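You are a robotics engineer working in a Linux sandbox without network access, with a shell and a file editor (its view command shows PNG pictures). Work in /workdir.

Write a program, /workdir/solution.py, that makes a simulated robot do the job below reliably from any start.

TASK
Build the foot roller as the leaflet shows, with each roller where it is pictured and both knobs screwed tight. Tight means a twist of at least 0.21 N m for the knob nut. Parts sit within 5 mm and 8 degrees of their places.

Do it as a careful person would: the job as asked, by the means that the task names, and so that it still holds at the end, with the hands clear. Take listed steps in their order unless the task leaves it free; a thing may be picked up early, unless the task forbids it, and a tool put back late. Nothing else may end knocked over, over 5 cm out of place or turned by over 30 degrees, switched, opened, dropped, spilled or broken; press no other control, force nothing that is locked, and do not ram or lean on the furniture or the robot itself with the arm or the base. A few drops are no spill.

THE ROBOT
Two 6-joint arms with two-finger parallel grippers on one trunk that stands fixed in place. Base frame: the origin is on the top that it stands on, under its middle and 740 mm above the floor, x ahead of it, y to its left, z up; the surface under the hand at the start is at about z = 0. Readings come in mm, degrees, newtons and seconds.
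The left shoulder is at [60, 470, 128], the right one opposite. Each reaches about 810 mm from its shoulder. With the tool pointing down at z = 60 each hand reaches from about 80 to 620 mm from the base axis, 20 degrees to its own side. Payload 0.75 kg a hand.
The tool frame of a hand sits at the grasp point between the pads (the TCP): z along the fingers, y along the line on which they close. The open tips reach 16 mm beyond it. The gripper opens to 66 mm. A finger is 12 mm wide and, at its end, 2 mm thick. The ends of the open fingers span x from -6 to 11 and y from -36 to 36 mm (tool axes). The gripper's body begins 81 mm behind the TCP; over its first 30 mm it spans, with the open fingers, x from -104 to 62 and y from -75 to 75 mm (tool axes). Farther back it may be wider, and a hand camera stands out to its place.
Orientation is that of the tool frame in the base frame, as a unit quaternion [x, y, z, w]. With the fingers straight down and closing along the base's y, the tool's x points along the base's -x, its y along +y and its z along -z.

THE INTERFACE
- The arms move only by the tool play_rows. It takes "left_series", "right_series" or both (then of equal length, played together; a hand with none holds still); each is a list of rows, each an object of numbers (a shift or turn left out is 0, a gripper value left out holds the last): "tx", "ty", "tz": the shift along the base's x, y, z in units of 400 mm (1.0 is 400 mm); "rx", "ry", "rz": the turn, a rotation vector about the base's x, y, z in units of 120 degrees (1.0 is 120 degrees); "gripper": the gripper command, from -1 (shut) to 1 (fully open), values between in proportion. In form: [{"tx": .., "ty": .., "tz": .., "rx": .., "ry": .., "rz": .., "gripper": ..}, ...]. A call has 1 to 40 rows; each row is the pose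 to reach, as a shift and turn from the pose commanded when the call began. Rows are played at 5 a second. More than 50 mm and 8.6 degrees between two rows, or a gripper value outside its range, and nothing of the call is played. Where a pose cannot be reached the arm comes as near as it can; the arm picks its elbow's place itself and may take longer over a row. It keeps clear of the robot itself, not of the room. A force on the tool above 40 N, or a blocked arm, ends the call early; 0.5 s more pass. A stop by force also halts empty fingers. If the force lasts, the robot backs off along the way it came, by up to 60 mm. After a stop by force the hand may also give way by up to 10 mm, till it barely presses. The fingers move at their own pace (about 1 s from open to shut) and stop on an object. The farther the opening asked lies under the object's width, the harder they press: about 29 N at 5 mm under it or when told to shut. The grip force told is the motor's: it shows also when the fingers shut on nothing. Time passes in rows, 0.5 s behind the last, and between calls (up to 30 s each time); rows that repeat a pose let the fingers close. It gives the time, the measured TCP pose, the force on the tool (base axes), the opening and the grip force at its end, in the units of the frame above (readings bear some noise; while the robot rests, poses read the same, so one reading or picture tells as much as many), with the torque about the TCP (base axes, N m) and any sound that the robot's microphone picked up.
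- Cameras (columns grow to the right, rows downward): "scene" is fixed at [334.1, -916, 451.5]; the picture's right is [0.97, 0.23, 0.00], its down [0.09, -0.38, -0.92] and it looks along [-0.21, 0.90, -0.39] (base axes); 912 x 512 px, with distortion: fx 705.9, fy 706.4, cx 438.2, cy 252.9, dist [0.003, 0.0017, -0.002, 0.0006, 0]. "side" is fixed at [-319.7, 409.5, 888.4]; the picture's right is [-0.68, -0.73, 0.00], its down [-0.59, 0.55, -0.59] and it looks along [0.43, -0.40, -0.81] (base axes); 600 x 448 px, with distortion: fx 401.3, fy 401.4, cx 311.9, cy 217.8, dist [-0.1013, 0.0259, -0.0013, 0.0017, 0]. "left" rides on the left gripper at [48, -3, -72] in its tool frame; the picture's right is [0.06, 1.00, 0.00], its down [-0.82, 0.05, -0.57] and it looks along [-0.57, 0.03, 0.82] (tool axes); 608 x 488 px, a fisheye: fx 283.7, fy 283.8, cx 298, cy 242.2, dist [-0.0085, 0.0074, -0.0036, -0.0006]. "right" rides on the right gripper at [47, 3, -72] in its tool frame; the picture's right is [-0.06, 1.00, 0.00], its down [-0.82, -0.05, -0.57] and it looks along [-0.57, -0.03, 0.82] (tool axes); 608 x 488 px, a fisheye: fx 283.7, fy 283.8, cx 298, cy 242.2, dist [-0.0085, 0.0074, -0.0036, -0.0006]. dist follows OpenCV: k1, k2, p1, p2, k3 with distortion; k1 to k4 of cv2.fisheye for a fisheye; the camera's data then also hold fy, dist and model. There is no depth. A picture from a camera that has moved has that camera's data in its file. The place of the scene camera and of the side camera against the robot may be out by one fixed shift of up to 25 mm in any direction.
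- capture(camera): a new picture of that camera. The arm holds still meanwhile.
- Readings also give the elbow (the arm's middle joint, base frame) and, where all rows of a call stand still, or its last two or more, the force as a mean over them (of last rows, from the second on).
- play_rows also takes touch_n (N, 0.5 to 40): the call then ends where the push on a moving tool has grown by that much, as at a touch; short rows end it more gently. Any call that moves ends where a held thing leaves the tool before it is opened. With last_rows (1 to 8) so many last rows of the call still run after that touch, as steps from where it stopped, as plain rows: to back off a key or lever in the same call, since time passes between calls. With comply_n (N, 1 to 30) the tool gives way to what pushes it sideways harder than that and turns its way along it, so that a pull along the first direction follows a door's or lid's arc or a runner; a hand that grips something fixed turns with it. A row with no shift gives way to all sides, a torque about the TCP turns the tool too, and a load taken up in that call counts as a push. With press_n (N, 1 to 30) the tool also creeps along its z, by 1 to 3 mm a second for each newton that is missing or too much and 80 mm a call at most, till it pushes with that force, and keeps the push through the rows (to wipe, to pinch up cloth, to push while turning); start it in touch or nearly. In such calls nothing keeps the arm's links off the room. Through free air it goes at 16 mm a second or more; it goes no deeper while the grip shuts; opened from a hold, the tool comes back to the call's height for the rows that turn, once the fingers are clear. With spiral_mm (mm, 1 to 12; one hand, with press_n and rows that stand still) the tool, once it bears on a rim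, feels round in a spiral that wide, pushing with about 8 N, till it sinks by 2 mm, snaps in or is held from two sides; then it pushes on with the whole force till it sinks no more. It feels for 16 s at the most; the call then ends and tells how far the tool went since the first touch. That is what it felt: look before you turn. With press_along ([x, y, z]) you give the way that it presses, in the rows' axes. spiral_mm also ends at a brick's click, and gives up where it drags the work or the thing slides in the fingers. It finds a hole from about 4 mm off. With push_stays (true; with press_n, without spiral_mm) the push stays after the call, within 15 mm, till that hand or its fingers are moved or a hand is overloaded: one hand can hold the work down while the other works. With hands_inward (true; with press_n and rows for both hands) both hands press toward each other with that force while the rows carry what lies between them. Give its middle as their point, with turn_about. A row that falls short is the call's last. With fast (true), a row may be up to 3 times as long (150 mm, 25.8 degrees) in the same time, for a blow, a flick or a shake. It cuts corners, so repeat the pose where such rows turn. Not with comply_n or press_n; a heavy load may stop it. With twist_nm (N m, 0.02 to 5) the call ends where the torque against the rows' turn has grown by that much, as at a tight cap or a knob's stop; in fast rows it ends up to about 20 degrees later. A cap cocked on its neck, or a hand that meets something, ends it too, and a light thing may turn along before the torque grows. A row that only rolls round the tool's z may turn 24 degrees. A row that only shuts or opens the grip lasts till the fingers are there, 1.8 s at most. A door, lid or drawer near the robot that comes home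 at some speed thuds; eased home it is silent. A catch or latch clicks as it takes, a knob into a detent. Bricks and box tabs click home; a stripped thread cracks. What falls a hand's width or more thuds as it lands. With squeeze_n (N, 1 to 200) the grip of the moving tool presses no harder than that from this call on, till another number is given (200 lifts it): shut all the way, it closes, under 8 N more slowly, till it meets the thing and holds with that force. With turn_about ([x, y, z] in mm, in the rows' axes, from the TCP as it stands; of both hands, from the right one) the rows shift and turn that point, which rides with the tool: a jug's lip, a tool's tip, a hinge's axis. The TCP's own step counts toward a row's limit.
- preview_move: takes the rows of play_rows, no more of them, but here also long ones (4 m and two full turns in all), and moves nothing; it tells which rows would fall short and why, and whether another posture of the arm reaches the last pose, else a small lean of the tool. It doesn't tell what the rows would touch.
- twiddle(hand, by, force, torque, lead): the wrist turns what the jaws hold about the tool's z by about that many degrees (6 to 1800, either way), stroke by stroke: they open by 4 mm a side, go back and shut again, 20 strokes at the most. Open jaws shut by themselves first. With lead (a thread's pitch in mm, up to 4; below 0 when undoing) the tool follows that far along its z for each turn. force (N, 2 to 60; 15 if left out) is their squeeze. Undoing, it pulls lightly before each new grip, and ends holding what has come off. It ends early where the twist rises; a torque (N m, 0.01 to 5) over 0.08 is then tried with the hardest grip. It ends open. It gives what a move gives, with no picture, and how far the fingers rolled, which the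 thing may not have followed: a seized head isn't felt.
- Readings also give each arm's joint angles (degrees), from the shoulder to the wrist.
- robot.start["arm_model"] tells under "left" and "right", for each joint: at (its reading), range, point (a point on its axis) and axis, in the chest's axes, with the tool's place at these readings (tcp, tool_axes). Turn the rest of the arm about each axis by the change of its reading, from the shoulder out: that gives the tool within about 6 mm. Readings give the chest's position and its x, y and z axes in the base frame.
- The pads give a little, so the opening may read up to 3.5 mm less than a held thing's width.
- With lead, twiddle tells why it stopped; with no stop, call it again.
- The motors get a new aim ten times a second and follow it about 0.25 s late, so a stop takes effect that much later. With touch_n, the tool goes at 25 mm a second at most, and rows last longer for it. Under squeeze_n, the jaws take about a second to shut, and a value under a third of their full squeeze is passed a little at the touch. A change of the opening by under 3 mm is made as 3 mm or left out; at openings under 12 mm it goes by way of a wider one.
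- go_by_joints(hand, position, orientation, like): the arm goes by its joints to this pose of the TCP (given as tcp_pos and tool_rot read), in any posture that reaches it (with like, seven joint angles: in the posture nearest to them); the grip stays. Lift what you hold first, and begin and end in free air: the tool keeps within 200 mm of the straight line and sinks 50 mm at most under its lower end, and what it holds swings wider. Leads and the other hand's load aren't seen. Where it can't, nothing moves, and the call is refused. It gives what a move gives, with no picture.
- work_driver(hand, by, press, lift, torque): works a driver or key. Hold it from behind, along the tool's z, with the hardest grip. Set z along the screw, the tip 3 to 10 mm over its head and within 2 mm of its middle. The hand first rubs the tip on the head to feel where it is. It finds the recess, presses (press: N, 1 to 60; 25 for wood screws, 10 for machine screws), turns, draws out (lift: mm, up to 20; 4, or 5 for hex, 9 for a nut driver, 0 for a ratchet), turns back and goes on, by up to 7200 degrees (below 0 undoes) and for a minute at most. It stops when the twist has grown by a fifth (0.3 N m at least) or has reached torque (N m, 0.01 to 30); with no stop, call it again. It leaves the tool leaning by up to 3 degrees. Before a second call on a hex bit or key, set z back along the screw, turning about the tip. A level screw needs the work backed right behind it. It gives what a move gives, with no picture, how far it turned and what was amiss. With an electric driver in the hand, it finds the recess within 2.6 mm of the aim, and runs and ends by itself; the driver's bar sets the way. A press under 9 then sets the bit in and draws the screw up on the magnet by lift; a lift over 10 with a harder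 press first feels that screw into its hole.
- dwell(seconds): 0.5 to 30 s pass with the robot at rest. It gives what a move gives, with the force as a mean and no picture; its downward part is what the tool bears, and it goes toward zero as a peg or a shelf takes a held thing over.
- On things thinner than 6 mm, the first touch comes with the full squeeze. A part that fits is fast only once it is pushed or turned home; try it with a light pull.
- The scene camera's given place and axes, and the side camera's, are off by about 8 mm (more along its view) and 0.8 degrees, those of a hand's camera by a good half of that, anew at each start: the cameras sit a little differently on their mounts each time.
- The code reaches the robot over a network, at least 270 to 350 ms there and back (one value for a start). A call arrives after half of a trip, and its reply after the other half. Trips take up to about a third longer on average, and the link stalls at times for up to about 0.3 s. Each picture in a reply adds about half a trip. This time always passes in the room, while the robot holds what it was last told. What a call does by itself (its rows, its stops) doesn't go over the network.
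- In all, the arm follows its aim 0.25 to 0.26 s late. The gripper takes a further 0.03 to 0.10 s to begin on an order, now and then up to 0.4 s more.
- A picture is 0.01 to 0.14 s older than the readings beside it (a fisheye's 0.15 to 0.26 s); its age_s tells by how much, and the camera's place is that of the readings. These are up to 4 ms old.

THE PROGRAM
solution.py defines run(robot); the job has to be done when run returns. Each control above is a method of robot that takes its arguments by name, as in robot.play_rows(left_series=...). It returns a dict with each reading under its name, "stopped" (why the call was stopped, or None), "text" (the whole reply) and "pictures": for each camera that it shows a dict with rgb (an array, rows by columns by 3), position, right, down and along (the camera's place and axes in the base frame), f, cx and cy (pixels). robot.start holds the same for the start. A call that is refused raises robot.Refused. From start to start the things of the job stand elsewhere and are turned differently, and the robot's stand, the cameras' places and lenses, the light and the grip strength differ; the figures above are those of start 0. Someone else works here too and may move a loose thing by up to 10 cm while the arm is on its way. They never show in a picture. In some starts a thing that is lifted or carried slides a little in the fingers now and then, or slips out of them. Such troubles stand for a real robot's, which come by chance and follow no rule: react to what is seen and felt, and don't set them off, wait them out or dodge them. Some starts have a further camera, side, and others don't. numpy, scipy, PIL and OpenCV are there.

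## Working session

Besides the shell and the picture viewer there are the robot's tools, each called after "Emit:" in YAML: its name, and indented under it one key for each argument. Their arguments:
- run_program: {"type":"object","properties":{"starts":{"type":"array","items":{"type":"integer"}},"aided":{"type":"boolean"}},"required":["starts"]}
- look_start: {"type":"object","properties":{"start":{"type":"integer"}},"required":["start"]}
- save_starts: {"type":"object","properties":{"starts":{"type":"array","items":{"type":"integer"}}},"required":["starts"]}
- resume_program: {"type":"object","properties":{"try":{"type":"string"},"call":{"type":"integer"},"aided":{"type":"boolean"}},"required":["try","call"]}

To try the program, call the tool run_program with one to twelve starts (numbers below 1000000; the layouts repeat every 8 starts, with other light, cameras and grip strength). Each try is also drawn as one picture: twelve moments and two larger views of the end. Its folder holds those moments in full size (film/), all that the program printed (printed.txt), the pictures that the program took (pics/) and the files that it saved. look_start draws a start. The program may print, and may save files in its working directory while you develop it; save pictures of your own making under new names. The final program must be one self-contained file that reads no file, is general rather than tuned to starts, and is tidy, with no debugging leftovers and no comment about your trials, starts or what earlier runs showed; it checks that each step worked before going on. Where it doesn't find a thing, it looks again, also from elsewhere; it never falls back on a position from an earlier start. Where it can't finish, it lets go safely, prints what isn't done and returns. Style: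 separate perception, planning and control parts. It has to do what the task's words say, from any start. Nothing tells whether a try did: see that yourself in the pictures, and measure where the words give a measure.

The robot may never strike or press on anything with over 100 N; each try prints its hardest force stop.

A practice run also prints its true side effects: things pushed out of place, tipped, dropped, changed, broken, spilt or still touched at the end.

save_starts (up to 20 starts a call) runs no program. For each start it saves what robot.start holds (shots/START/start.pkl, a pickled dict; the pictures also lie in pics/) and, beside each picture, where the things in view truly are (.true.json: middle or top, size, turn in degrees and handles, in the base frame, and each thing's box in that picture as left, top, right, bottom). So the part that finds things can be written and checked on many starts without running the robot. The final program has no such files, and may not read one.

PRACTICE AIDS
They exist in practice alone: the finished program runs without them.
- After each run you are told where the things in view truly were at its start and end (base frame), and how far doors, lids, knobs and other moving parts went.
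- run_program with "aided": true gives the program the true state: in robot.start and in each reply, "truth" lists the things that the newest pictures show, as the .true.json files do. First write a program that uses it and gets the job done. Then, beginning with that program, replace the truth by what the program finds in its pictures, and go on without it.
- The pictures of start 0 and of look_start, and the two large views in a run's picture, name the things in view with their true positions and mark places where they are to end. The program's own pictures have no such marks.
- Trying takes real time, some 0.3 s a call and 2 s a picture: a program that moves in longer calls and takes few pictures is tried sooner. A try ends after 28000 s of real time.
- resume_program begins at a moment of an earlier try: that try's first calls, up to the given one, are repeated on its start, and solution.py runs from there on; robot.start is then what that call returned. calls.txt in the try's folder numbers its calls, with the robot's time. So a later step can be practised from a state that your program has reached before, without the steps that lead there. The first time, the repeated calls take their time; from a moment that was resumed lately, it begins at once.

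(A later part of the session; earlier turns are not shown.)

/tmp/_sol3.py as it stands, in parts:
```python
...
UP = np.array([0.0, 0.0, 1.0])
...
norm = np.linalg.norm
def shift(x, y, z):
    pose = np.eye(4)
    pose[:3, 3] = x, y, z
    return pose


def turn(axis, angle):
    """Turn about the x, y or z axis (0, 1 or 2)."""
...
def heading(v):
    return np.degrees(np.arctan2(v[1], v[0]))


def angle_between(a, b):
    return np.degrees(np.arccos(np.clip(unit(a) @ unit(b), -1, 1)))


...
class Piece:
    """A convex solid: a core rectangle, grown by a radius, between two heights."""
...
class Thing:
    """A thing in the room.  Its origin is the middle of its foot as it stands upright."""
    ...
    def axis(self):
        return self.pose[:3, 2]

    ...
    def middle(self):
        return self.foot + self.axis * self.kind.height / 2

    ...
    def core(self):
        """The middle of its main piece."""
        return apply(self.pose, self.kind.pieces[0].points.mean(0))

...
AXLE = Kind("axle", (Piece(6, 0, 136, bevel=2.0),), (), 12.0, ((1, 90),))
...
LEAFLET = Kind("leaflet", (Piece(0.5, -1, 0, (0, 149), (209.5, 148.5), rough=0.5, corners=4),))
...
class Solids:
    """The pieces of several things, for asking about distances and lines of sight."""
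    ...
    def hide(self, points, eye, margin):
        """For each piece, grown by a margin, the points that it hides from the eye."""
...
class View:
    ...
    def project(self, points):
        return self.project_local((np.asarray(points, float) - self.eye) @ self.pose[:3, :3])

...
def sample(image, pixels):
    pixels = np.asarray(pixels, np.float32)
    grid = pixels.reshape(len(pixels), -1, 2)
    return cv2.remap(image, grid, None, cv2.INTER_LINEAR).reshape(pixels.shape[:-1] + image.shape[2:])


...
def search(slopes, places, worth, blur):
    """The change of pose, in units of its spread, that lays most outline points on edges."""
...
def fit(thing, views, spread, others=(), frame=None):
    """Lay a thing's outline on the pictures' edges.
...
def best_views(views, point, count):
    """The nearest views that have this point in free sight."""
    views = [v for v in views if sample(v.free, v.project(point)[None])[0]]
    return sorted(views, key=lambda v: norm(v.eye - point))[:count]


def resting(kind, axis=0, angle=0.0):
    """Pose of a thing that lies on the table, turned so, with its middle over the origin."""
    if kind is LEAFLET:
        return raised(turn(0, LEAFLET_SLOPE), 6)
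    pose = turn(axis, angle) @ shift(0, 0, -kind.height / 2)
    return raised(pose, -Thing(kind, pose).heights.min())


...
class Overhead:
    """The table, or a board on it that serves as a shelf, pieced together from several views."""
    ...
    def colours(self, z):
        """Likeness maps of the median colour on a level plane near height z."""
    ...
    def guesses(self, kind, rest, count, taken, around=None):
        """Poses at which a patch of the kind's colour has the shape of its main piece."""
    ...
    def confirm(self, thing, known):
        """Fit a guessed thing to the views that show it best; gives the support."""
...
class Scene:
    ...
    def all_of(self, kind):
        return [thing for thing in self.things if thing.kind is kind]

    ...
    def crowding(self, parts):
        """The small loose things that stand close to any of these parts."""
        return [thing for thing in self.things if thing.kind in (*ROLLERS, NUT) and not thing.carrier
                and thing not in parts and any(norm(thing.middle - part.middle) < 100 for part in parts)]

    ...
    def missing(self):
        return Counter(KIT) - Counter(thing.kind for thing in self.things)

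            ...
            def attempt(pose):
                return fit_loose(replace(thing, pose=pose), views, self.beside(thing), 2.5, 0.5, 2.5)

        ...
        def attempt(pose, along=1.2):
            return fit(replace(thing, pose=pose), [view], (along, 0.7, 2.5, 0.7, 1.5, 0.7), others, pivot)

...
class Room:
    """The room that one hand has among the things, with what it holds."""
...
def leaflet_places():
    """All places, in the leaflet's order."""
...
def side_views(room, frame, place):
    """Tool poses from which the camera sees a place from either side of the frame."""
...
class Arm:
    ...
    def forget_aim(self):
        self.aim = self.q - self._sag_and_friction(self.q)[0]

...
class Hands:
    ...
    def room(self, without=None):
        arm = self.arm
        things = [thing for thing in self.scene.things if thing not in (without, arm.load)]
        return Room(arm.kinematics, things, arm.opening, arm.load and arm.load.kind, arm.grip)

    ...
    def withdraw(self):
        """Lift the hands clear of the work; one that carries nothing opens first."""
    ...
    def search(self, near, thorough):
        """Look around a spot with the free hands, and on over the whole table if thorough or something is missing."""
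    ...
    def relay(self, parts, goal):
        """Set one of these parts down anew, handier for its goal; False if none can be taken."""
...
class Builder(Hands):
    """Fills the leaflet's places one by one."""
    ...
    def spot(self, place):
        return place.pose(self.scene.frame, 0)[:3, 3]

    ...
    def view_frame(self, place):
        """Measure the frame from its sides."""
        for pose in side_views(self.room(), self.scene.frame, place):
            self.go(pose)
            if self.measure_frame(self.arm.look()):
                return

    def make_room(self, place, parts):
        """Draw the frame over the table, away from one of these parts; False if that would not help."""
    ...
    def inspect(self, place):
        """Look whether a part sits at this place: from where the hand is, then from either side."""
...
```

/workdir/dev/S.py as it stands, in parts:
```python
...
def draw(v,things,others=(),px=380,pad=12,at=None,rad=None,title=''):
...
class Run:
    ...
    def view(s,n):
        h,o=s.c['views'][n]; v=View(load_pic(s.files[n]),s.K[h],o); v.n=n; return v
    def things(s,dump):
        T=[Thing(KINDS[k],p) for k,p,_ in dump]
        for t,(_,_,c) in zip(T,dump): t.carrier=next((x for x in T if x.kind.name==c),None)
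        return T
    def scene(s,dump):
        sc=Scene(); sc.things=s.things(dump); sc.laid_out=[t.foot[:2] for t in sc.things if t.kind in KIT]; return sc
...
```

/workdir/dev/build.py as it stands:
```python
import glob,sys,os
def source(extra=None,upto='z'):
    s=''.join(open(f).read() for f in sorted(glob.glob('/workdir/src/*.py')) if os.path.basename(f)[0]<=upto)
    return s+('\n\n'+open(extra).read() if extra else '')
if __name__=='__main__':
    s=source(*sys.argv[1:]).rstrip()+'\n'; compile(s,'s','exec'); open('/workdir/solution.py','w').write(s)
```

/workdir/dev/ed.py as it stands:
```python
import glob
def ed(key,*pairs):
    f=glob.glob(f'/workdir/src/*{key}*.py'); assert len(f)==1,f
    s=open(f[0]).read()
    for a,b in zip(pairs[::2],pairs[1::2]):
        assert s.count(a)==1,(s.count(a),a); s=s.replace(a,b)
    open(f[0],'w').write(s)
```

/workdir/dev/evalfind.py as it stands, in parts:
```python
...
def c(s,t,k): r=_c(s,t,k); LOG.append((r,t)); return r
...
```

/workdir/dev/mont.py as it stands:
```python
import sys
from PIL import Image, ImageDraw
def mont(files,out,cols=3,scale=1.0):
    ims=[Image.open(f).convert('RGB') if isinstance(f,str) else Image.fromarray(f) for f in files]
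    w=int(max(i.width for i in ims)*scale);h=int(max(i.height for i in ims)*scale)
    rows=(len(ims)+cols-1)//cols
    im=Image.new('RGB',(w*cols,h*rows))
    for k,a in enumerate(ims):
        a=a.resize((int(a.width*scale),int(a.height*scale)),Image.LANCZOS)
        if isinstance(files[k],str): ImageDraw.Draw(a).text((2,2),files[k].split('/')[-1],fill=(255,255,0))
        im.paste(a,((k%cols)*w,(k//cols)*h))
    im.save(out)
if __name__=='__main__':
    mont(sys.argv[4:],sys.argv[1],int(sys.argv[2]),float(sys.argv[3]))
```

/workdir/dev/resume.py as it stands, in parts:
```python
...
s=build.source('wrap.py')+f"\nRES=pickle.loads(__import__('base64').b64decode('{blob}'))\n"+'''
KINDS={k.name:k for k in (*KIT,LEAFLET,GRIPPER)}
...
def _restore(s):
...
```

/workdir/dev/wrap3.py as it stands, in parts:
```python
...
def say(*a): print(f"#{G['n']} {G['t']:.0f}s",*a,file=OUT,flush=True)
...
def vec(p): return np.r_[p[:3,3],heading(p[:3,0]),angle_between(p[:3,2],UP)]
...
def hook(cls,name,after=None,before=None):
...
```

```bash
cd /workdir; cp -r src src_039; cd dev; cat > t313b.py <<'EOF'
from S import *
R=Run('039_start313')
for lo,hi in ((121,133),(121,148),(176,188),(214,226),(253,300)):
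    V=[R.view(n) for n in sorted(R.c['views']) if lo<=n<=hi]
    st=R.c['states'][lo]['things']; known=[t for t in R.things(st) if not(t.kind is AXLE and not t.carrier)]
    O=Overhead(V); print('views',lo,hi,len(V)); t0=time.time()
    for tumble in AXLE.tumbles:
        for pose in O.guesses(AXLE,resting(AXLE,*tumble),4,known):
            t=Thing(AXLE,pose); g=t.middle.copy(); s=O.confirm(t,known)
            bv=best_views(V,t.core,7)
            if s>0.3: print('  ',tumble,g,t.middle,round(heading(t.axis)),round(angle_between(t.axis,UP),1),round(s,2),'hid',sum(Solids(known).hide(t.core[None],v.eye,0).any() for v in bv),len(bv))
    print(round(time.time()-t0,1))
EOF
python3 t313b.py; cat > e3.py <<'EOF'
from ed import ed
ed('b_parts','(), 12.0, ((1, 90),))','(), 12.0, tuple((1, 90 + slope) for slope in (0, 10, -10, 18, -18)))')
ed('f_find','self.colours(1.7 * level)','self.colours(min(1.7 * level, level + piece.radius))')
ed('e_fit','''    """Fit a thing that rests on a level top and may be off by so much; a nut on its side may have rolled."""
    spin = np.degrees(around / norm(thing.kind.pieces[0].points, axis=1).max())
''','''    """Fit a thing that rests on a level top and may be off by so much.

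    A nut on its side may have rolled, and a fallen axle may have one end up on something.
    """
    spin = np.degrees(around / norm(thing.kind.pieces[0].points, axis=1).max())
    if thing.kind is AXLE and 0.07 < abs(thing.axis[2]) < 0.9:
        frame = shift(*min(thing.foot, thing.top, key=lambda end: end[2])) @ turn(2, heading(thing.axis))
        return fit(thing, views, (2 * across, 2 * across, height, 0, spin, 2 * spin), others, frame)
''')
EOF
python3 e3.py; python3 t313b.py
```

```text
views 121 133 5
   (1, 90) [274.    40.     5.97] [276.58  42.58   1.61] 85 90.0 0.45 hid 0 5
0.4
views 121 148 12
   (1, 90) [436.   322.     5.97] [431.52 321.07   5.28] 26 90.0 0.34 hid 3 5
   (1, 90) [274.    40.     5.97] [277.19  48.34   4.19] 85 90.0 0.47 hid 1 7
   (1, 90) [337.   169.     5.97] [335.93 168.78   6.13] 98 90.0 0.89 hid 7 7
0.6
views 176 188 5
   (1, 90) [346.   106.     5.97] [344.91 106.74   5.88] 98 90.0 0.89 hid 4 4
   (1, 90) [331.   205.     5.97] [331.17 201.18   5.27] 99 90.0 0.86 hid 2 2
0.3
views 214 226 5
   (1, 90) [310.    22.     5.97] [311.04  29.45   2.04] 72 90.0 0.47 hid 0 4
   (1, 90) [325.    73.     5.97] [326.97  78.24   2.77] 71 90.0 0.46 hid 0 4
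0.4
views 253 300 21
   (1, 90) [  73.   -254.      5.97] [  80.4  -251.47    7.47] 121 90.0 0.6 hid 0 7
0.6
views 121 133 5
   (1, 90) [274.    40.     5.97] [276.58  42.58   1.61] 85 90.0 0.45 hid 0 5
   (1, 100) [268.    34.    17.34] [274.3   30.03   5.  ] 87 91.5 0.39 hid 0 5
   (1, 100) [-182.     91.     17.34] [-196.23   86.85   17.9 ] 106 99.8 0.52 hid 0 1
   (1, 80) [268.    34.    17.34] [262.51  21.39  20.53] 91 75.7 0.45 hid 0 5
   (1, 80) [532.   397.    17.34] [537.68 387.84  18.04] 24 79.5 0.34 hid 1 2
   (1, 72) [268.    28.    26.07] [259.56  41.74  20.04] 90 76.8 0.5 hid 0 5
1.6
views 121 148 12
   (1, 90) [436.   322.     5.97] [431.52 321.07   5.28] 26 90.0 0.34 hid 3 5
   (1, 90) [274.    40.     5.97] [277.19  48.34   4.19] 85 90.0 0.47 hid 1 7
   (1, 90) [337.   169.     5.97] [335.93 168.78   6.13] 98 90.0 0.89 hid 7 7
   (1, 100) [418.   310.    17.34] [412.07 311.71   6.59] 27 91.9 0.35 hid 4 6
   (1, 100) [-188.   -197.     17.34] [-209.24 -186.57   18.24] 99 100.0 0.33 hid 0 4
   (1, 80) [268.    31.    17.34] [269.75  32.86  22.24] 92 76.1 0.43 hid 0 7
   (1, 80) [418.   310.    17.34] [414.25 312.2   13.79] 26 82.6 0.31 hid 3 5
   (1, 80) [532.   397.    17.34] [537.68 387.84  18.04] 24 79.5 0.34 hid 3 5
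   (1, 108) [271.    61.    26.07] [278.22  53.62  11.  ] 85 98.8 0.45 hid 1 7
   (1, 72) [268.    10.    26.07] [270.67  -2.55  15.36] 92 78.9 0.36 hid 1 7
   (1, 72) [271.    61.    26.07] [268.92  42.85  21.2 ] 91 73.0 0.48 hid 0 7
2.4
views 176 188 5
   (1, 90) [346.   106.     5.97] [344.91 106.74   5.88] 98 90.0 0.89 hid 4 4
   (1, 90) [331.   205.     5.97] [331.17 201.18   5.27] 99 90.0 0.86 hid 2 2
   (1, 100) [268.    25.    17.34] [277.07  36.02  11.18] 86 94.8 0.45 hid 0 5
   (1, 100) [-191.   -194.     17.34] [-202.11 -183.94   21.75] 102 103.1 0.39 hid 0 2
   (1, 100) [313.   229.    17.34] [324.36 224.65   9.74] 95 94.3 0.49 hid 2 2
   (1, 100) [361.   -95.    17.34] [ 376.25 -102.75    8.58] 97 95.2 0.55 hid 5 5
   (1, 80) [268.    25.    17.34] [269.37  34.39  23.18] 92 76.0 0.45 hid 0 5
   (1, 80) [-191.   -194.     17.34] [-208.29 -191.2    24.26] 101 74.8 0.32 hid 0 2
   (1, 80) [361.   -95.    17.34] [361.64 -94.26  16.05] 99 81.1 0.35 hid 0 5
   (1, 108) [328.   148.    26.07] [342.38 147.39  24.67] 74 107.2 0.36 hid 0 3
   (1, 108) [310.   247.    26.07] [314.6  242.    18.05] 87 101.9 0.32 hid 0 2
   (1, 72) [268.    19.    26.07] [271.54  12.66  26.32] 92 72.6 0.42 hid 1 5
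1.7
views 214 226 5
   (1, 90) [310.    22.     5.97] [311.04  29.45   2.04] 72 90.0 0.47 hid 0 4
   (1, 90) [325.    73.     5.97] [326.97  78.24   2.77] 71 90.0 0.46 hid 0 4
   (1, 100) [382.   307.    17.34] [381.86 300.87  14.51] 25 97.5 0.42 hid 1 2
   (1, 100) [301.    37.    17.34] [310.98  29.47   2.22] 72 90.1 0.47 hid 0 4
   (1, 80) [301.    37.    17.34] [309.03  25.5    4.93] 73 87.4 0.42 hid 0 5
   (1, 108) [ 238.   -140.     26.07] [ 227.76 -140.23   22.05] 71 105.0 0.32 hid 2 2
   (1, 72) [370.   316.    26.07] [381.69 307.65  26.83] 38 71.4 0.37 hid 1 2
1.7
views 253 300 21
   (1, 90) [  73.   -254.      5.97] [  80.4  -251.47    7.47] 121 90.0 0.6 hid 0 7
   (1, 100) [382.   292.    17.34] [400.7  275.06  17.73] 9 100.0 0.62 hid 6 7
   (1, 100) [ -74.   -371.     17.34] [ -80.02 -377.84    3.17] 90 89.9 0.47 hid 0 4
   (1, 80) [382.   292.    17.34] [392.01 273.69  18.74] 10 78.9 0.68 hid 6 7
   (1, 80) [ -74.   -371.     17.34] [ -79.91 -359.47    3.47] 90 90.3 0.47 hid 0 5
   (1, 108) [-74.   385.    26.07] [-71.28 386.38  26.82] 98 108.1 0.37 hid 0 3
   (1, 108) [-134.    283.     26.07] [-128.83  283.15   19.86] -178 104.0 0.34 hid 0 7
   (1, 72) [-74.   385.    26.07] [-77.1  391.64  11.36] 86 82.1 0.38 hid 0 3
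   (1, 72) [-134.    283.     26.07] [-138.16  271.67   25.35] 178 72.0 0.35 hid 0 7
   (1, 72) [403.   301.    26.07] [409.4  277.12  27.14] 10 71.3 0.71 hid 6 7
2.4
```

```bash
cd /workdir/dev; cat > t313c.py <<'EOF'
from S import *
R=Run('039_start313')
for lo,hi in ((121,133),(121,148),(176,188),(214,226),(253,300)):
    V=[R.view(n) for n in sorted(R.c['views']) if lo<=n<=hi]
    st=R.c['states'][lo]['things']; known=[t for t in R.things(st) if not(t.kind is AXLE and not t.carrier)]
    O=Overhead(V); print('views',lo,hi,len(V))
    G=[p for tumble in AXLE.tumbles for p in O.guesses(AXLE,resting(AXLE,*tumble),4,known)]
    tgt={214:(325,80),253:(78,-255)}.get(lo,(268,42))
    G=[p for p in G if norm(Thing(AXLE,p).middle[:2]-tgt)<70]
    if lo<200: G.append(shift(268,42.5,24)@turn(2,96)@turn(1,74)@shift(0,0,-68))
    for p in G:
        out=[]
        for sched in ((1,.4),(1,1,.4),(1.5,1,1,.4)):
            t=Thing(AXLE,p); views=best_views(V,t.core,7); flat=abs(t.axis[2])<.07
            for sh in sched:
                fr=shift(*t.middle)@turn(2,heading(t.axis))
                r=fit(t,views,np.array((6,4,1.2 if flat else 3,0,0 if flat else 2.5,3))*sh,known,fr); t.pose=r.pose
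            out.append(f'{np.round(t.middle)} {heading(t.axis):.0f} {angle_between(t.axis,UP):.0f} {r.support:.2f}/{r.count}')
        t=Thing(AXLE,p); print('  ',np.round(t.middle),round(heading(t.axis)),round(angle_between(t.axis,UP)),'|',' | '.join(out))
EOF
python3 t313c.py
```

```text
views 121 133 5
   [274.  40.   6.] 85 90 | [277.  43.   2.] 85 90 0.46/265 | [277.  42.   0.] 86 90 0.45/261 | [277.  42.  -0.] 86 90 0.46/260
   [268.  34.  17.] 85 100 | [275.  26.   3.] 85 99 0.41/277 | [275.  27.   2.] 85 99 0.41/277 | [275.  26.   2.] 85 99 0.42/277
   [268.  34.  17.] 85 80 | [260.  42.  20.] 90 77 0.49/337 | [260.  42.  20.] 90 77 0.49/338 | [274.  40.   6.] 91 76 0.48/244
   [268.  28.  26.] 85 108 | [263.  29.  22.] 83 104 0.37/278 | [263.  29.  21.] 83 103 0.37/275 | [275.  22.   3.] 85 99 0.40/286
   [268.  28.  26.] 85 72 | [270.  24.  20.] 92 76 0.39/335 | [263.  28.  22.] 91 74 0.46/336 | [259.  31.  19.] 91 75 0.48/336
   [268.  42.  24.] 96 74 | [270.  40.  22.] 92 73 0.39/334 | [270.  40.  21.] 92 72 0.38/332 | [273.  51.  10.] 91 74 0.47/250
views 121 148 12
   [274.  40.   6.] 85 90 | [277.  43.   2.] 85 90 0.49/376 | [278.  51.  -0.] 85 90 0.50/367 | [278.  52.  -1.] 85 90 0.50/367
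   [268.  31.  17.] 85 100 | [277.  31.  14.] 86 96 0.45/400 | [277.  31.  14.] 86 95 0.44/400 | [276.  28.  -1.] 85 98 0.44/388
   [268.  31.  17.] 85 80 | [270.  22.  19.] 92 76 0.40/485 | [270.  21.  19.] 92 76 0.41/483 | [263.  18.  19.] 91 75 0.46/478
   [268.  10.  26.] 85 108 | [274.   7.  13.] 86 110 0.37/443 | [275.   9.  12.] 86 109 0.38/435 | [274.   6.   4.] 85 99 0.39/438
   [271.  61.  26.] 76 108 | [275.  55.  16.] 81 108 0.36/388 | [278.  55.  11.] 85 101 0.46/389 | [278.  55.  11.] 85 101 0.46/391
   [268.  10.  26.] 85 72 | [260.  10.  28.] 91 75 0.40/483 | [260.   4.  26.] 91 76 0.38/469 | [260.   9.  25.] 91 78 0.38/485
   [271.  61.  26.] 76 72 | [269.  66.  31.] 91 75 0.36/501 | [269.  66.  31.] 91 75 0.36/502 | [267.  41.   8.] 91 74 0.52/333
   [268.  42.  24.] 96 74 | [269.  42.  24.] 92 74 0.43/491 | [269.  41.  24.] 92 74 0.43/492 | [269.  41.  24.] 92 74 0.43/491
views 176 188 5
   [268.  25.  17.] 85 100 | [277.  28.  14.] 86 97 0.44/245 | [277.  36.  11.] 85 93 0.46/239 | [277.  41.  11.] 85 87 0.50/242
   [268.  25.  17.] 85 80 | [268.  30.  12.] 92 78 0.47/227 | [267.  36.   7.] 91 76 0.53/200 | [267.  40.   8.] 91 76 0.53/205
   [268.  19.  26.] 95 108 | [270.  22.  22.] 95 104 0.35/248 | [269.  33.  20.] 96 103 0.38/219 | [276.  20.  13.] 86 100 0.41/254
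   [268.  19.  26.] 95 72 | [271.  13.  27.] 92 73 0.41/292 | [271.  13.  27.] 92 73 0.41/292 | [268.  36.  14.] 91 73 0.53/268
   [268.  42.  24.] 96 74 | [268.  45.  18.] 91 72 0.51/277 | [268.  46.  18.] 91 73 0.52/275 | [268.  44.  16.] 90 68 0.52/274
views 214 226 5
   [310.  22.   6.] 76 90 | [297.  22.   3.] 72 90 0.53/238 | [297.  22.   2.] 72 90 0.53/238 | [300.  29.   2.] 72 90 0.54/244
   [325.  73.   6.] 76 90 | [328.  81.   3.] 71 90 0.46/182 | [327.  78.   2.] 71 90 0.47/183 | [327.  77.   2.] 71 90 0.47/184
   [301.  37.  17.] 76 100 | [298.  31.  12.] 70 99 0.44/252 | [298.  31.  10.] 70 99 0.44/251 | [299.  28.   2.] 72 89 0.54/242
   [301.  37.  17.] 76 80 | [301.  37.   9.] 74 82 0.46/244 | [302.  37.   3.] 72 89 0.52/245 | [297.  28.  11.] 74 79 0.46/242
views 253 300 21
   [  73. -254.    6.] 123 90 | [  80. -251.    8.] 121 90 0.60/474 | [  80. -251.    8.] 121 90 0.60/474 | [  77. -252.    1.] 121 90 0.59/443
```

```bash
cd /workdir; cp src_039/*.py src/; cd dev; cat > e4.py <<'EOF'
from ed import ed
ed('b_parts','Piece(0.5, -1, 0, (0, 149), (209.5, 148.5), rough=0.5, corners=4)','Piece(1.5, -1, 0, (0, 149), (208.8, 147.8), rough=0.5, corners=4)')
EOF
python3 e4.py; python3 t313b.py; cat > tview.py <<'EOF'
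from S import *
import re
for d in sorted(glob.glob('/workdir/runs/039_start3*')):
    R=Run(d); out=[]
    for l in open(d+'/out.txt'):
        m=re.match(r'#(\d+) \S+\s+DRAG (left|right)',l)
        if m: hand=m[2]; n0=int(m[1]); ns=[n0]
        m=re.match(r'#(\d+) \S+\s+MADE_ROOM True',l)
        if m:
            for n in (n0,int(m[1])):
                sc=R.scene([x for x in R.c['states'][n]['things'] if x[0]!='gripper']); room=Room(R.K[hand],sc.things,34); P=leaflet_places()
                out.append(''.join(str(len(list(side_views(room,sc.frame,P[k])))) for k in (1,0,2)))
    print(d[-3:],out)
EOF
python3 tview.py; head -30 evalfind.py
```

```text
views 121 133 5
   (1, 90) [274.    40.     5.97] [276.58  42.58   1.61] 85 90.0 0.45 hid 0 5
0.3
views 121 148 12
   (1, 90) [274.    40.     5.97] [277.19  48.34   4.19] 85 90.0 0.47 hid 1 7
0.5
views 176 188 5
0.3
views 214 226 5
   (1, 90) [310.    22.     5.97] [311.04  29.45   2.04] 72 90.0 0.47 hid 0 4
   (1, 90) [325.    73.     5.97] [327.01  78.02   2.76] 71 90.0 0.47 hid 0 4
0.3
views 253 300 21
   (1, 90) [  73.   -254.      5.97] [  80.4  -251.47    7.47] 121 90.0 0.6 hid 0 7
0.5
304 ['222', '212', '212', '212']
305 ['222', '222', '222', '222']
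306 ['222', '222', '222', '222']
308 ['222', '221', '221', '221']
309 ['222', '222', '222', '222', '222', '222']
310 ['221', '222', '222', '222']
311 ['222', '222', '222', '222']
312 ['222', '222', '222', '212']
313 ['222', '222', '222', '222']
314 ['222', '222', '222', '222']
317 ['222', '222', '222', '222']
from S import *
_c=Overhead.confirm; LOG=[]
def c(s,t,k): r=_c(s,t,k); LOG.append((r,t)); return r
Overhead.confirm=c
for d in sys.argv[1:]:
    K,V,_=survey('/workdir/runs/'+d); sc=Scene(); LOG.clear(); t0=time.time(); sc.take_stock(V,False)
    good=[(round(r,2),t.kind.name) for r,t in LOG if t in sc.things]; bad=[(round(r,2),t.kind.name,round(min(norm(t.middle-o.middle) for o in sc.things))) for r,t in LOG if t not in sc.things and not any(o.kind is t.kind and norm(o.foot-t.foot)<25 for o in sc.things)]
    print(d,round(time.time()-t0),[k.name for k in +sc.missing],[(float(a),b) for a,b in sorted(good)[:2]],[(float(a),b,c) for a,b,c in sorted(bad)[-3:]],'label',[round(float(label_lead(sc.all_of(k)[0],V)),2) for k in (FRAME,CHEEK)],flush=True)
```

```bash
cd /workdir/dev; cat > e5.py <<'EOF'
from ed import ed
ed('g_scene','''        self.mishaps = []   # tool poses at which a step has failed
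''','''        self.mishaps = []   # tool poses at which a step has failed
        self.dropped = []   # parts as they were when they left the fingers
''','''any(norm(thing.middle - part.middle) < 100 for part in parts)''','''any(norm((thing.middle - part.middle)[:2]) < 100 for part in parts)''')
ed('p_job','''    def view_frame(self, place):
        """Measure the frame from its sides."""
        for pose in side_views(self.room(), self.scene.frame, place):
''','''    def view_frame(self):
        """Measure the frame from either side of the middle axle's place."""
        for pose in side_views(self.room(), self.scene.frame, self.places[1]):
''','def make_room(self, place, parts):','def make_room(self, parts):',
'''        self.view_frame(place)
        pose, goal''','''        self.view_frame()
        pose, goal''','''        self.view_frame(place)
        return True''','''        self.view_frame()
        return True''',
'''            if not (self.relay(parts, goal) or self.relay(self.scene.crowding(parts), goal)
                    or self.make_room(place, parts)):
''','''            if not (self.relay(parts, goal) or self.relay(self.scene.crowding(parts), goal) or self.make_room(parts)):
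''',
'''    def recover(self, place, attempt):
        """Get clear, and look how things stand before the next attempt."""
        near = self.arm.pose[:3, 3]
        for arm in (self.arm, self.other):
            self.scene.things = [t for t in self.scene.things if t.carrier is not arm.body or t is arm.load]
        if place.part not in self.scene.things:
            place.part = None
        self.withdraw()
        if not place.part and self.scene.missing[place.kind] and norm((near - self.spot(place))[:2]) < 50:
            self.inspect(place)
        self.search(near, thorough=attempt % 3 == 0)
''','''    def clear_drop_sites(self, place):
        """Take small things away from where a part for this place fell; it may lie on or behind them."""
        for thing in self.scene.crowding([part for part in self.scene.dropped if part.kind is place.kind]):
            if thing in self.scene.things:
                self.relay([thing], self.spot(place))

    def recover(self, place, attempt):
        """Get clear, and look how things stand before the next attempt."""
        scene, near, thorough = self.scene, self.arm.pose[:3, 3], attempt % 3 == 0
        for arm in (self.arm, self.other):
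            scene.dropped += [thing for thing in scene.things if thing.carrier is arm.body and thing is not arm.load]
        scene.things = [thing for thing in scene.things if thing not in scene.dropped]
        if place.part not in scene.things:
            place.part = None
        self.withdraw()
        if not place.part and scene.missing[place.kind] and norm((near - self.spot(place))[:2]) < 50:
            self.inspect(place)
        if thorough and not (place.part or self.arm.load):
            self.clear_drop_sites(place)
        self.search(near, thorough)
''')
EOF
python3 e5.py; cat > x_drop.py <<'EOF'
hook(Builder,'clear_drop_sites',before=lambda s,p:say(' CLEAR_DROP',[vec(t.pose) for t in s.scene.dropped]))
def _restore2(s):
    _restore(s)
    s.scene.things+=[Thing(KINDS[k],p,s.arm.body) for k,p,c in RES['state']['things'] if c=='gripper']
    s.arm.forget_aim(); s.recover(s.places[1],1)
Builder.survey=_restore2
_c2=Builder.complete
def _complete(s,p):
    if p.kind is not AXLE: raise SystemExit
    _c2(s,p)
Builder.complete=_complete
EOF
python3 resume.py 039_start313 118 x_drop.py; python3 - <<'EOF'
import pickle
c=pickle.load(open('/workdir/runs/039_start313/cal.pkl','rb'))['states'][118]
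print([(k,p[:3,3].round(),x) for k,p,x in c['things'] if x],c['load'],c['hand'])
EOF
sed -n 116,120p ../runs/039_start313/calls.txt
```

```text
[('axle', array([235., 296.,   3.]), 'rack'), ('axle', array([203., -32.,   6.]), 'frame')] [] left
116 279.6 s play_rows
117 279.9 s capture
118 283.7 s play_rows
119 284.9 s play_rows
120 286.4 s play_rows
```

```bash
cd /workdir/dev; sed -i "s/    s.scene.things+=\[Thing(KINDS.*/    s.scene.things.append(Thing(AXLE,s.arm.pose@s.arm.grip,s.arm.body))/" x_drop.py; cat x_drop.py; python3 resume.py 039_start313 118 x_drop.py
```

```text
hook(Builder,'clear_drop_sites',before=lambda s,p:say(' CLEAR_DROP',[vec(t.pose) for t in s.scene.dropped]))
def _restore2(s):
    _restore(s)
    s.scene.things.append(Thing(AXLE,s.arm.pose@s.arm.grip,s.arm.body))
    s.arm.forget_aim(); s.recover(s.places[1],1)
Builder.survey=_restore2
_c2=Builder.complete
def _complete(s,p):
    if p.kind is not AXLE: raise SystemExit
    _c2(s,p)
Builder.complete=_complete
```

Emit:
resume_program:
  try: "039_start313"
  call: 118
  aided: true

```text
start 313: the program ran to its end; ended at 1085 s after 307 calls; force stops 1, the hardest at 40 N; side effects: none; picture: runs/040_start313/film.png
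truly, at the start (base frame, mm): roller frame middle [189.0, 16.0, 82.0], turned -87.0 degrees; axle middle [237.0, 339.0, 73.0], turned -98.0 degrees; axle middle [231.0, 294.0, 73.0], turned -98.0 degrees; axle middle [225.0, 248.0, 73.0], turned -98.0 degrees; ribbed roller middle [78.0, 128.0, 14.0], turned -73.0 degrees; knobbed roller middle [-2.0, -149.0, 14.0], turned -118.0 degrees; knobbed roller middle [35.0, -233.0, 14.0], turned -58.0 degrees; ribbed roller middle [-8.0, 230.0, 14.0], turned -88.0 degrees; ribbed roller middle [262.0, 82.0, 14.0], turned -77.0 degrees; knobbed roller middle [94.0, -118.0, 14.0], turned -103.0 degrees; knobbed roller middle [145.0, -241.0, 14.0], turned -78.0 degrees; ribbed roller middle [75.0, 195.0, 14.0], turned -129.0 degrees; long roller middle [140.0, 319.0, 27.0], turned -57.0 degrees; long roller middle [169.0, -348.0, 27.0], turned -63.0 degrees; top cheek middle [273.0, -295.0, 10.0], turned -109.0 degrees; knob nut middle [113.0, -35.0, 13.0], turned -118.0 degrees
truly, at the end (base frame, mm): roller frame middle [189.0, 16.0, 82.0], turned -87.0 degrees; axle middle [218.0, 28.0, 6.0], turned 3.0 degrees; axle middle [198.0, 17.0, 73.0], turned -158.0 degrees; axle middle [201.0, -35.0, 73.0], turned -86.0 degrees; ribbed roller middle [78.0, 128.0, 14.0], turned -73.0 degrees; knobbed roller middle [-2.0, -149.0, 14.0], turned -118.0 degrees; knobbed roller middle [35.0, -233.0, 14.0], turned -58.0 degrees; ribbed roller middle [-8.0, 230.0, 14.0], turned -88.0 degrees; ribbed roller middle [71.0, 272.0, 14.0], turned -126.0 degrees; knobbed roller middle [94.0, -118.0, 14.0], turned -103.0 degrees; knobbed roller middle [145.0, -241.0, 14.0], turned -78.0 degrees; ribbed roller middle [75.0, 195.0,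 14.0], turned -129.0 degrees; long roller middle [140.0, 319.0, 27.0], turned -57.0 degrees; long roller middle [169.0, -348.0, 27.0], turned -63.0 degrees; top cheek middle [273.0, -295.0, 10.0], turned -109.0 degrees; knob nut middle [223.0, -203.0, 13.0], turned -75.0 degrees
left axle: no axle can be fetched
left axle: the axle is not where it was
left axle: no axle can be fetched
left axle: the left arm was stopped: stopped in row 12 (left hand): the force on the tool passed its limit at 40 N (the readings are from after the stop); the commanded pose is now the measured one
left axle: the axle is not where it was
left axle: the axle was not gripped
left axle: no axle can be fetched
left axle: no axle can be fetched
Not done: left axle, ribbed roller of step 3, long roller of step 3, knobbed roller of step 3, knobbed roller of step 4, ribbed roller of step 4, ribbed roller of step 5, long roller of step 5, knobbed roller of step 5, knobbed roller of step 6, ribbed roller of step 6, top cheek, left knob nut, right knob nut
```

```bash
cd /workdir/runs/040_start313; cut -c1-180 out.txt | grep -v "settle True\|track_seated axle FAIL" | sed -n 14,120p
```

```text
#189 473s    track_held axle ok 0.78/101 [ 199.4   20.8  183.0 -102.0    0.2] d [0.0 0.1 0.4] err[ 2.3  3.0 -0.0] ttilt 0 tyaw -159
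#189 473s    track frame ok 0.82/129 [191.5  19.0   1.1 -86.9   0.0] d [ 0.1 -0.0  0.1] err[2.5 3.0 0.6] ttilt 0 tyaw -87
#191 477s    track_held axle ok 0.81/101 [ 198.6   18.2   66.0 -102.4    0.5] d [-0.0 -0.0  0.1] err[ 2.8  2.8 -0.0] ttilt 0 tyaw -159
#191 477s    track frame ok 0.79/190 [191.4  18.9   1.6 -86.9   0.0] d [-0.1 -0.1  0.4] err[2.4 2.9 1.1] ttilt 0 tyaw -87
#191 477s  line_up 345.0 [0.0 0.0]
#198 486s    track_held axle ok 0.82/102 [ 199.5   19.1   28.6 -100.7    0.2] d [-0.0  0.4 -0.0] err[ 2.8  2.1 -0.4] ttilt 0 tyaw -157
#199 490s    move miss [ 0.6 -0.5  2.2 -0.1  0.1 -0.0] F [0.1 0.6 0.9] foot [200.6  18.7  10.8] 
#200 492s    move miss [ 0.8 -0.5  2.4 -0.0 -0.0 -0.1] F [-0.5  0.0  0.9] foot [201.0  18.8   9.0] 
#201 492s    track_held axle ok 0.80/88 [ 200.8   18.6    9.0 -101.9    0.1] d [-0.2 -0.1  0.1] err[ 2.8  2.7 -0.0] ttilt 0 tyaw -159
#206 500s    track_seated axle ok 0.72/80 [200.2  19.3   6.5 -86.9   0.6] d [ 0.1 -0.1 -0.0] err[2.6 2.9 1.5] ttilt 0 tyaw -158
#206 500s    track frame ok 0.76/335 [191.6  19.6   1.2 -86.8   0.0] d [ 0.2  0.7 -0.4] err[2.6 3.6 0.7] ttilt 0 tyaw -87
#206 500s FILL left axle
#206 500s TROUBLE no axle can be fetched
#207 503s  SEARCH [203.3  18.8 205.9] False
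#219 535s   STOCK [('axle', array([316.8, 263.9,   5.2,  26.4,  90.0]), 'err[112.7 254.1 -18.8] ttilt 106 tyaw -174')] missing []
#219 535s  close_on axle left [ 389.2  299.8   18.1 -153.6  135.0] cost 0.7
#223 549s    track axle FAIL 0.41/121 [316.8 263.9   5.2  -5.0  90.0] d [ 3.3 -1.5 -0.0] err[112.7 254.1 -18.8] ttilt 106 tyaw -174
#223 549s   STOCK [] missing ['axle']
#223 549s   LOSE axle [316.8 263.9   5.2  -5.0  90.0]
#223 549s TROUBLE the axle is not where it was
#225 554s  SEARCH [390.0 300.9 128.9] False
#237 586s   STOCK [('axle', array([ 383.3, -171.1,    7.0,  108.5,   90.0]), 'err[  96.8 -146.6  -17.0] ttilt 106 tyaw -174')] missing []
#237 586s TROUBLE no axle can be fetched
#237 586s  CLEAR_DROP [array([248.2, 113.6, 204.6, -62.4,   0.3])]
#237 586s  close_on ribbed roller left [264.9  84.6  21.1 120.0 168.0] cost 0.0
#241 601s   STOCK [('axle', array([272.9, -31.6,   5.6,  89.8,  90.0]), 'err[  8.1  -3.6 -18.4] ttilt 106 tyaw -174')] missing []
#241 601s    track ribbed roller ok 0.58/70 [259.0  89.6   0.0 -60.0   0.0] d [-5.8  5.0 -0.1] err[ 3.0  1.6 -0.5] ttilt 0 tyaw -69
#243 604s    track ribbed roller ok 0.52/205 [259.4  90.8   0.5 -60.0   0.0] d [0.4 1.2 0.5] err[ 3.4  2.8 -0.0] ttilt 0 tyaw -69
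#247 611s    grip 36.7 26.7
#250 618s    track_held ribbed roller ok 0.68/188 [259.0  93.9 184.9 -59.8   0.8] d [ 0.6 -0.5  0.5] err[2.1 3.8 0.4] ttilt 0 tyaw -69
#250 618s  PUT_DOWN
#252 623s    track_held ribbed roller ok 0.68/187 [  72.6  272.9   46.3 -120.3    0.2] d [ 0.1  0.2 -0.2] err[ 3.7  2.9 -0.2] ttilt 1 tyaw -127
#255 630s    move miss [ 0.1 -0.3  0.4 -0.1 -0.1 -0.3] F [ 1.3  2.1 11.1] foot [ 75.1 274.6  -0.1] 
#258 635s  SEARCH [205.9 -14.1 253.8] True
#310 761s    track axle FAIL 0.18/347 [272.9 -31.6   5.6  89.8  90.0] d [ 7.0 -2.4  0.1] err[55.1  8.4 -0.4] ttilt 90 tyaw 3
#310 761s   STOCK [('axle', array([295.3,  96.0,   5.9, 108.3,  90.0]), 'err[ 55.9 132.5  -0.1] ttilt 90 tyaw 3')] missing []
#310 761s   LOSE axle [272.9 -31.6   5.6  89.8  90.0]
#310 761s  close_on axle left [277.1 151.0  18.8 108.3 142.0] cost 2.4
#313 773s     play_rows stops so far: 1, the hardest at 40 N|stopped in row 12 (left hand): the force on the tool passed its limit at 40 N (the readings are from after the stop); t
#314 775s     play_rows stops so far: 1, the hardest at 40 N
#314 775s TROUBLE the left arm was stopped: stopped in row 12 (left hand): the force on the tool passed its limit at 40 N (the readings are from after the stop); the commanded pose
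#314 775s  SEARCH [333.8 257.4 217.4] False
#315 776s     play_rows stops so far: 1, the hardest at 40 N
#316 779s     play_rows stops so far: 1, the hardest at 40 N
#318 784s     play_rows stops so far: 1, the hardest at 40 N
#320 788s     play_rows stops so far: 1, the hardest at 40 N
#322 794s     play_rows stops so far: 1, the hardest at 40 N
#324 799s     play_rows stops so far: 1, the hardest at 40 N
#325 804s     play_rows stops so far: 1, the hardest at 40 N
#326 804s  close_on axle left [270.8 170.1  18.8 -71.7 142.0] cost 2.7
#327 812s     play_rows stops so far: 1, the hardest at 40 N
#328 813s     play_rows stops so far: 1, the hardest at 40 N
#329 821s     play_rows stops so far: 1, the hardest at 40 N
#330 821s    track axle ok 0.58/97 [299.1  95.4   6.0 -56.0  90.0] d [ 3.8 -0.6  0.1] err[ 61.6 132.6  -0.0] ttilt 90 tyaw 3
#331 824s     play_rows stops so far: 1, the hardest at 40 N
#332 824s    track axle FAIL 0.46/239 [299.1  95.4   6.0 -56.0  90.0] d [3.0 3.7 0.3] err[ 61.6 132.6  -0.0] ttilt 90 tyaw 3
#332 824s TROUBLE the axle is not where it was
#333 827s     play_rows stops so far: 1, the hardest at 40 N
#334 831s     play_rows stops so far: 1, the hardest at 40 N
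#334 831s  SEARCH [277.3 170.8  42.0] False
#335 832s     play_rows stops so far: 1, the hardest at 40 N
#336 841s     play_rows stops so far: 1, the hardest at 40 N
#337 847s     play_rows stops so far: 1, the hardest at 40 N
#339 854s     play_rows stops so far: 1, the hardest at 40 N
#341 860s     play_rows stops so far: 1, the hardest at 40 N
#343 866s     play_rows stops so far: 1, the hardest at 40 N
#345 871s     play_rows stops so far: 1, the hardest at 40 N
#346 876s     play_rows stops so far: 1, the hardest at 40 N
#347 876s   STOCK [('axle', array([324.2,  64.9,   4.5, 104.0,  90.0]), 'err[ 89.7 102.9  -1.5] ttilt 90 tyaw 3')] missing []
#347 876s  close_on axle left [307.7 130.9  18.5 104.0 180.0] cost 36.3
#348 887s     play_rows stops so far: 1, the hardest at 40 N
#349 888s     play_rows stops so far: 1, the hardest at 40 N
#350 893s     play_rows stops so far: 1, the hardest at 40 N
#351 893s    track axle ok 0.61/99 [323.3  66.7   4.6 103.8  90.0] d [-0.9  1.8  0.1] err[ 89.1 104.7  -1.4] ttilt 90 tyaw 3
#352 897s     play_rows stops so far: 1, the hardest at 40 N
#353 897s    track axle ok 0.47/236 [327.9  65.3   4.8 101.8  90.0] d [ 4.7 -1.4  0.3] err[ 96.0 103.8  -1.2] ttilt 90 tyaw 3
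#354 898s     play_rows stops so far: 1, the hardest at 40 N
#355 900s     play_rows stops so far: 1, the hardest at 40 N
#356 902s     play_rows stops so far: 1, the hardest at 40 N
#357 903s     play_rows stops so far: 1, the hardest at 40 N
#357 903s    grip 0.0 21.3
#358 905s     play_rows stops so far: 1, the hardest at 40 N
#358 905s TROUBLE the axle was not gripped
#359 908s     play_rows stops so far: 1, the hardest at 40 N
#360 911s     play_rows stops so far: 1, the hardest at 40 N
#360 911s  CLEAR_DROP [array([248.2, 113.6, 204.6, -62.4,   0.3])]
#360 911s  SEARCH [313.3 132.3  17.7] True
#361 913s     play_rows stops so far: 1, the hardest at 40 N
#362 917s     play_rows stops so far: 1, the hardest at 40 N
#364 922s     play_rows stops so far: 1, the hardest at 40 N
#366 931s     play_rows stops so far: 1, the hardest at 40 N
#367 932s     play_rows stops so far: 1, the hardest at 40 N
#369 936s     play_rows stops so far: 1, the hardest at 40 N
#371 940s     play_rows stops so far: 1, the hardest at 40 N
#373 944s     play_rows stops so far: 1, the hardest at 40 N
#375 949s     play_rows stops so far: 1, the hardest at 40 N
#377 955s     play_rows stops so far: 1, the hardest at 40 N
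#379 961s     play_rows stops so far: 1, the hardest at 40 N
#381 966s     play_rows stops so far: 1, the hardest at 40 N
#383 970s     play_rows stops so far: 1, the hardest at 40 N
#385 973s     play_rows stops so far: 1, the hardest at 40 N
#387 977s     play_rows stops so far: 1, the hardest at 40 N
#388 981s     play_rows stops so far: 1, the hardest at 40 N
#390 986s     play_rows stops so far: 1, the hardest at 40 N
#392 995s     play_rows stops so far: 1, the hardest at 40 N
#393 996s     play_rows stops so far: 1, the hardest at 40 N
#395 1000s     play_rows stops so far: 1, the hardest at 40 N
```

View /workdir/runs/040_start313/film.png

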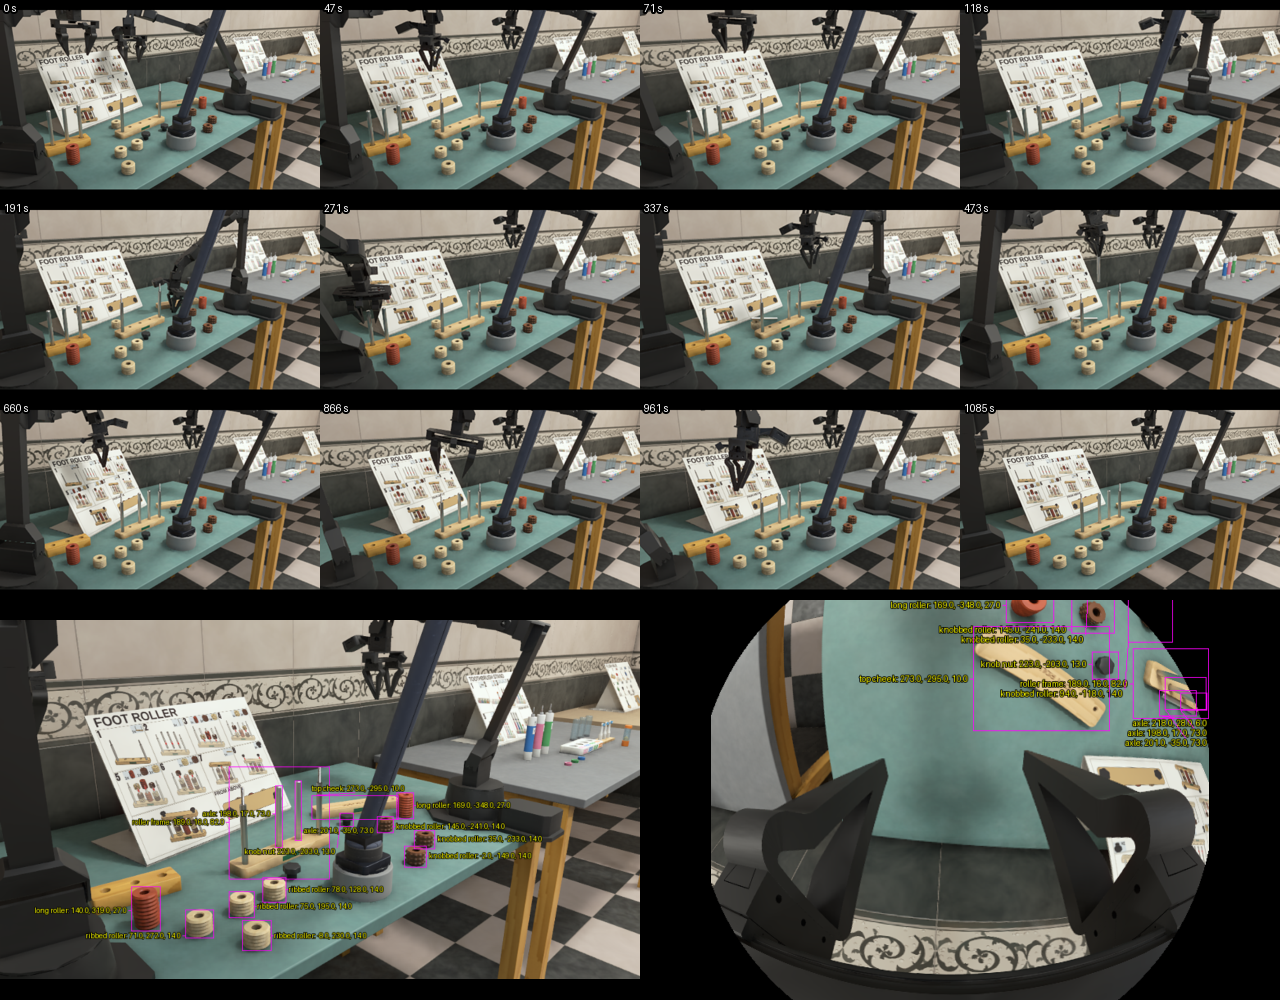

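```bash
cd /workdir/dev; ls ../runs/040_start313/film; cat > t313d.py <<'EOF'
from S import *
R=Run('040_start313'); ns=sorted(R.c['views']); 
sc=R.scene(R.c['states'][206]['things']); L=sc.all_of(LEAFLET)[0]; print(vec(L.pose))
sel=[n for n in ns if 200<=n<=350]
ims=[]
for n in sel:
    v=R.view(n); p=v.project(np.array((320,60,20.)))
    if sample(v.free,p[None])[0] and len(ims)<40:
        im=draw(v,[L],[],px=260,at=np.array((320,60,20.)),rad=170,title=str(n)); ims.append(im)
print(len(ims)); mont(ims[:30],'/tmp/a.png',6)
EOF
python3 t313d.py
```

```text
00_0s.png
01_47s.png
02_71s.png
03_118s.png
04_191s.png
05_271s.png
06_337s.png
07_473s.png
08_660s.png
09_866s.png
10_961s.png
11_1085s.png
[345.22  60.47   6.88 -81.48  60.  ]
40
```

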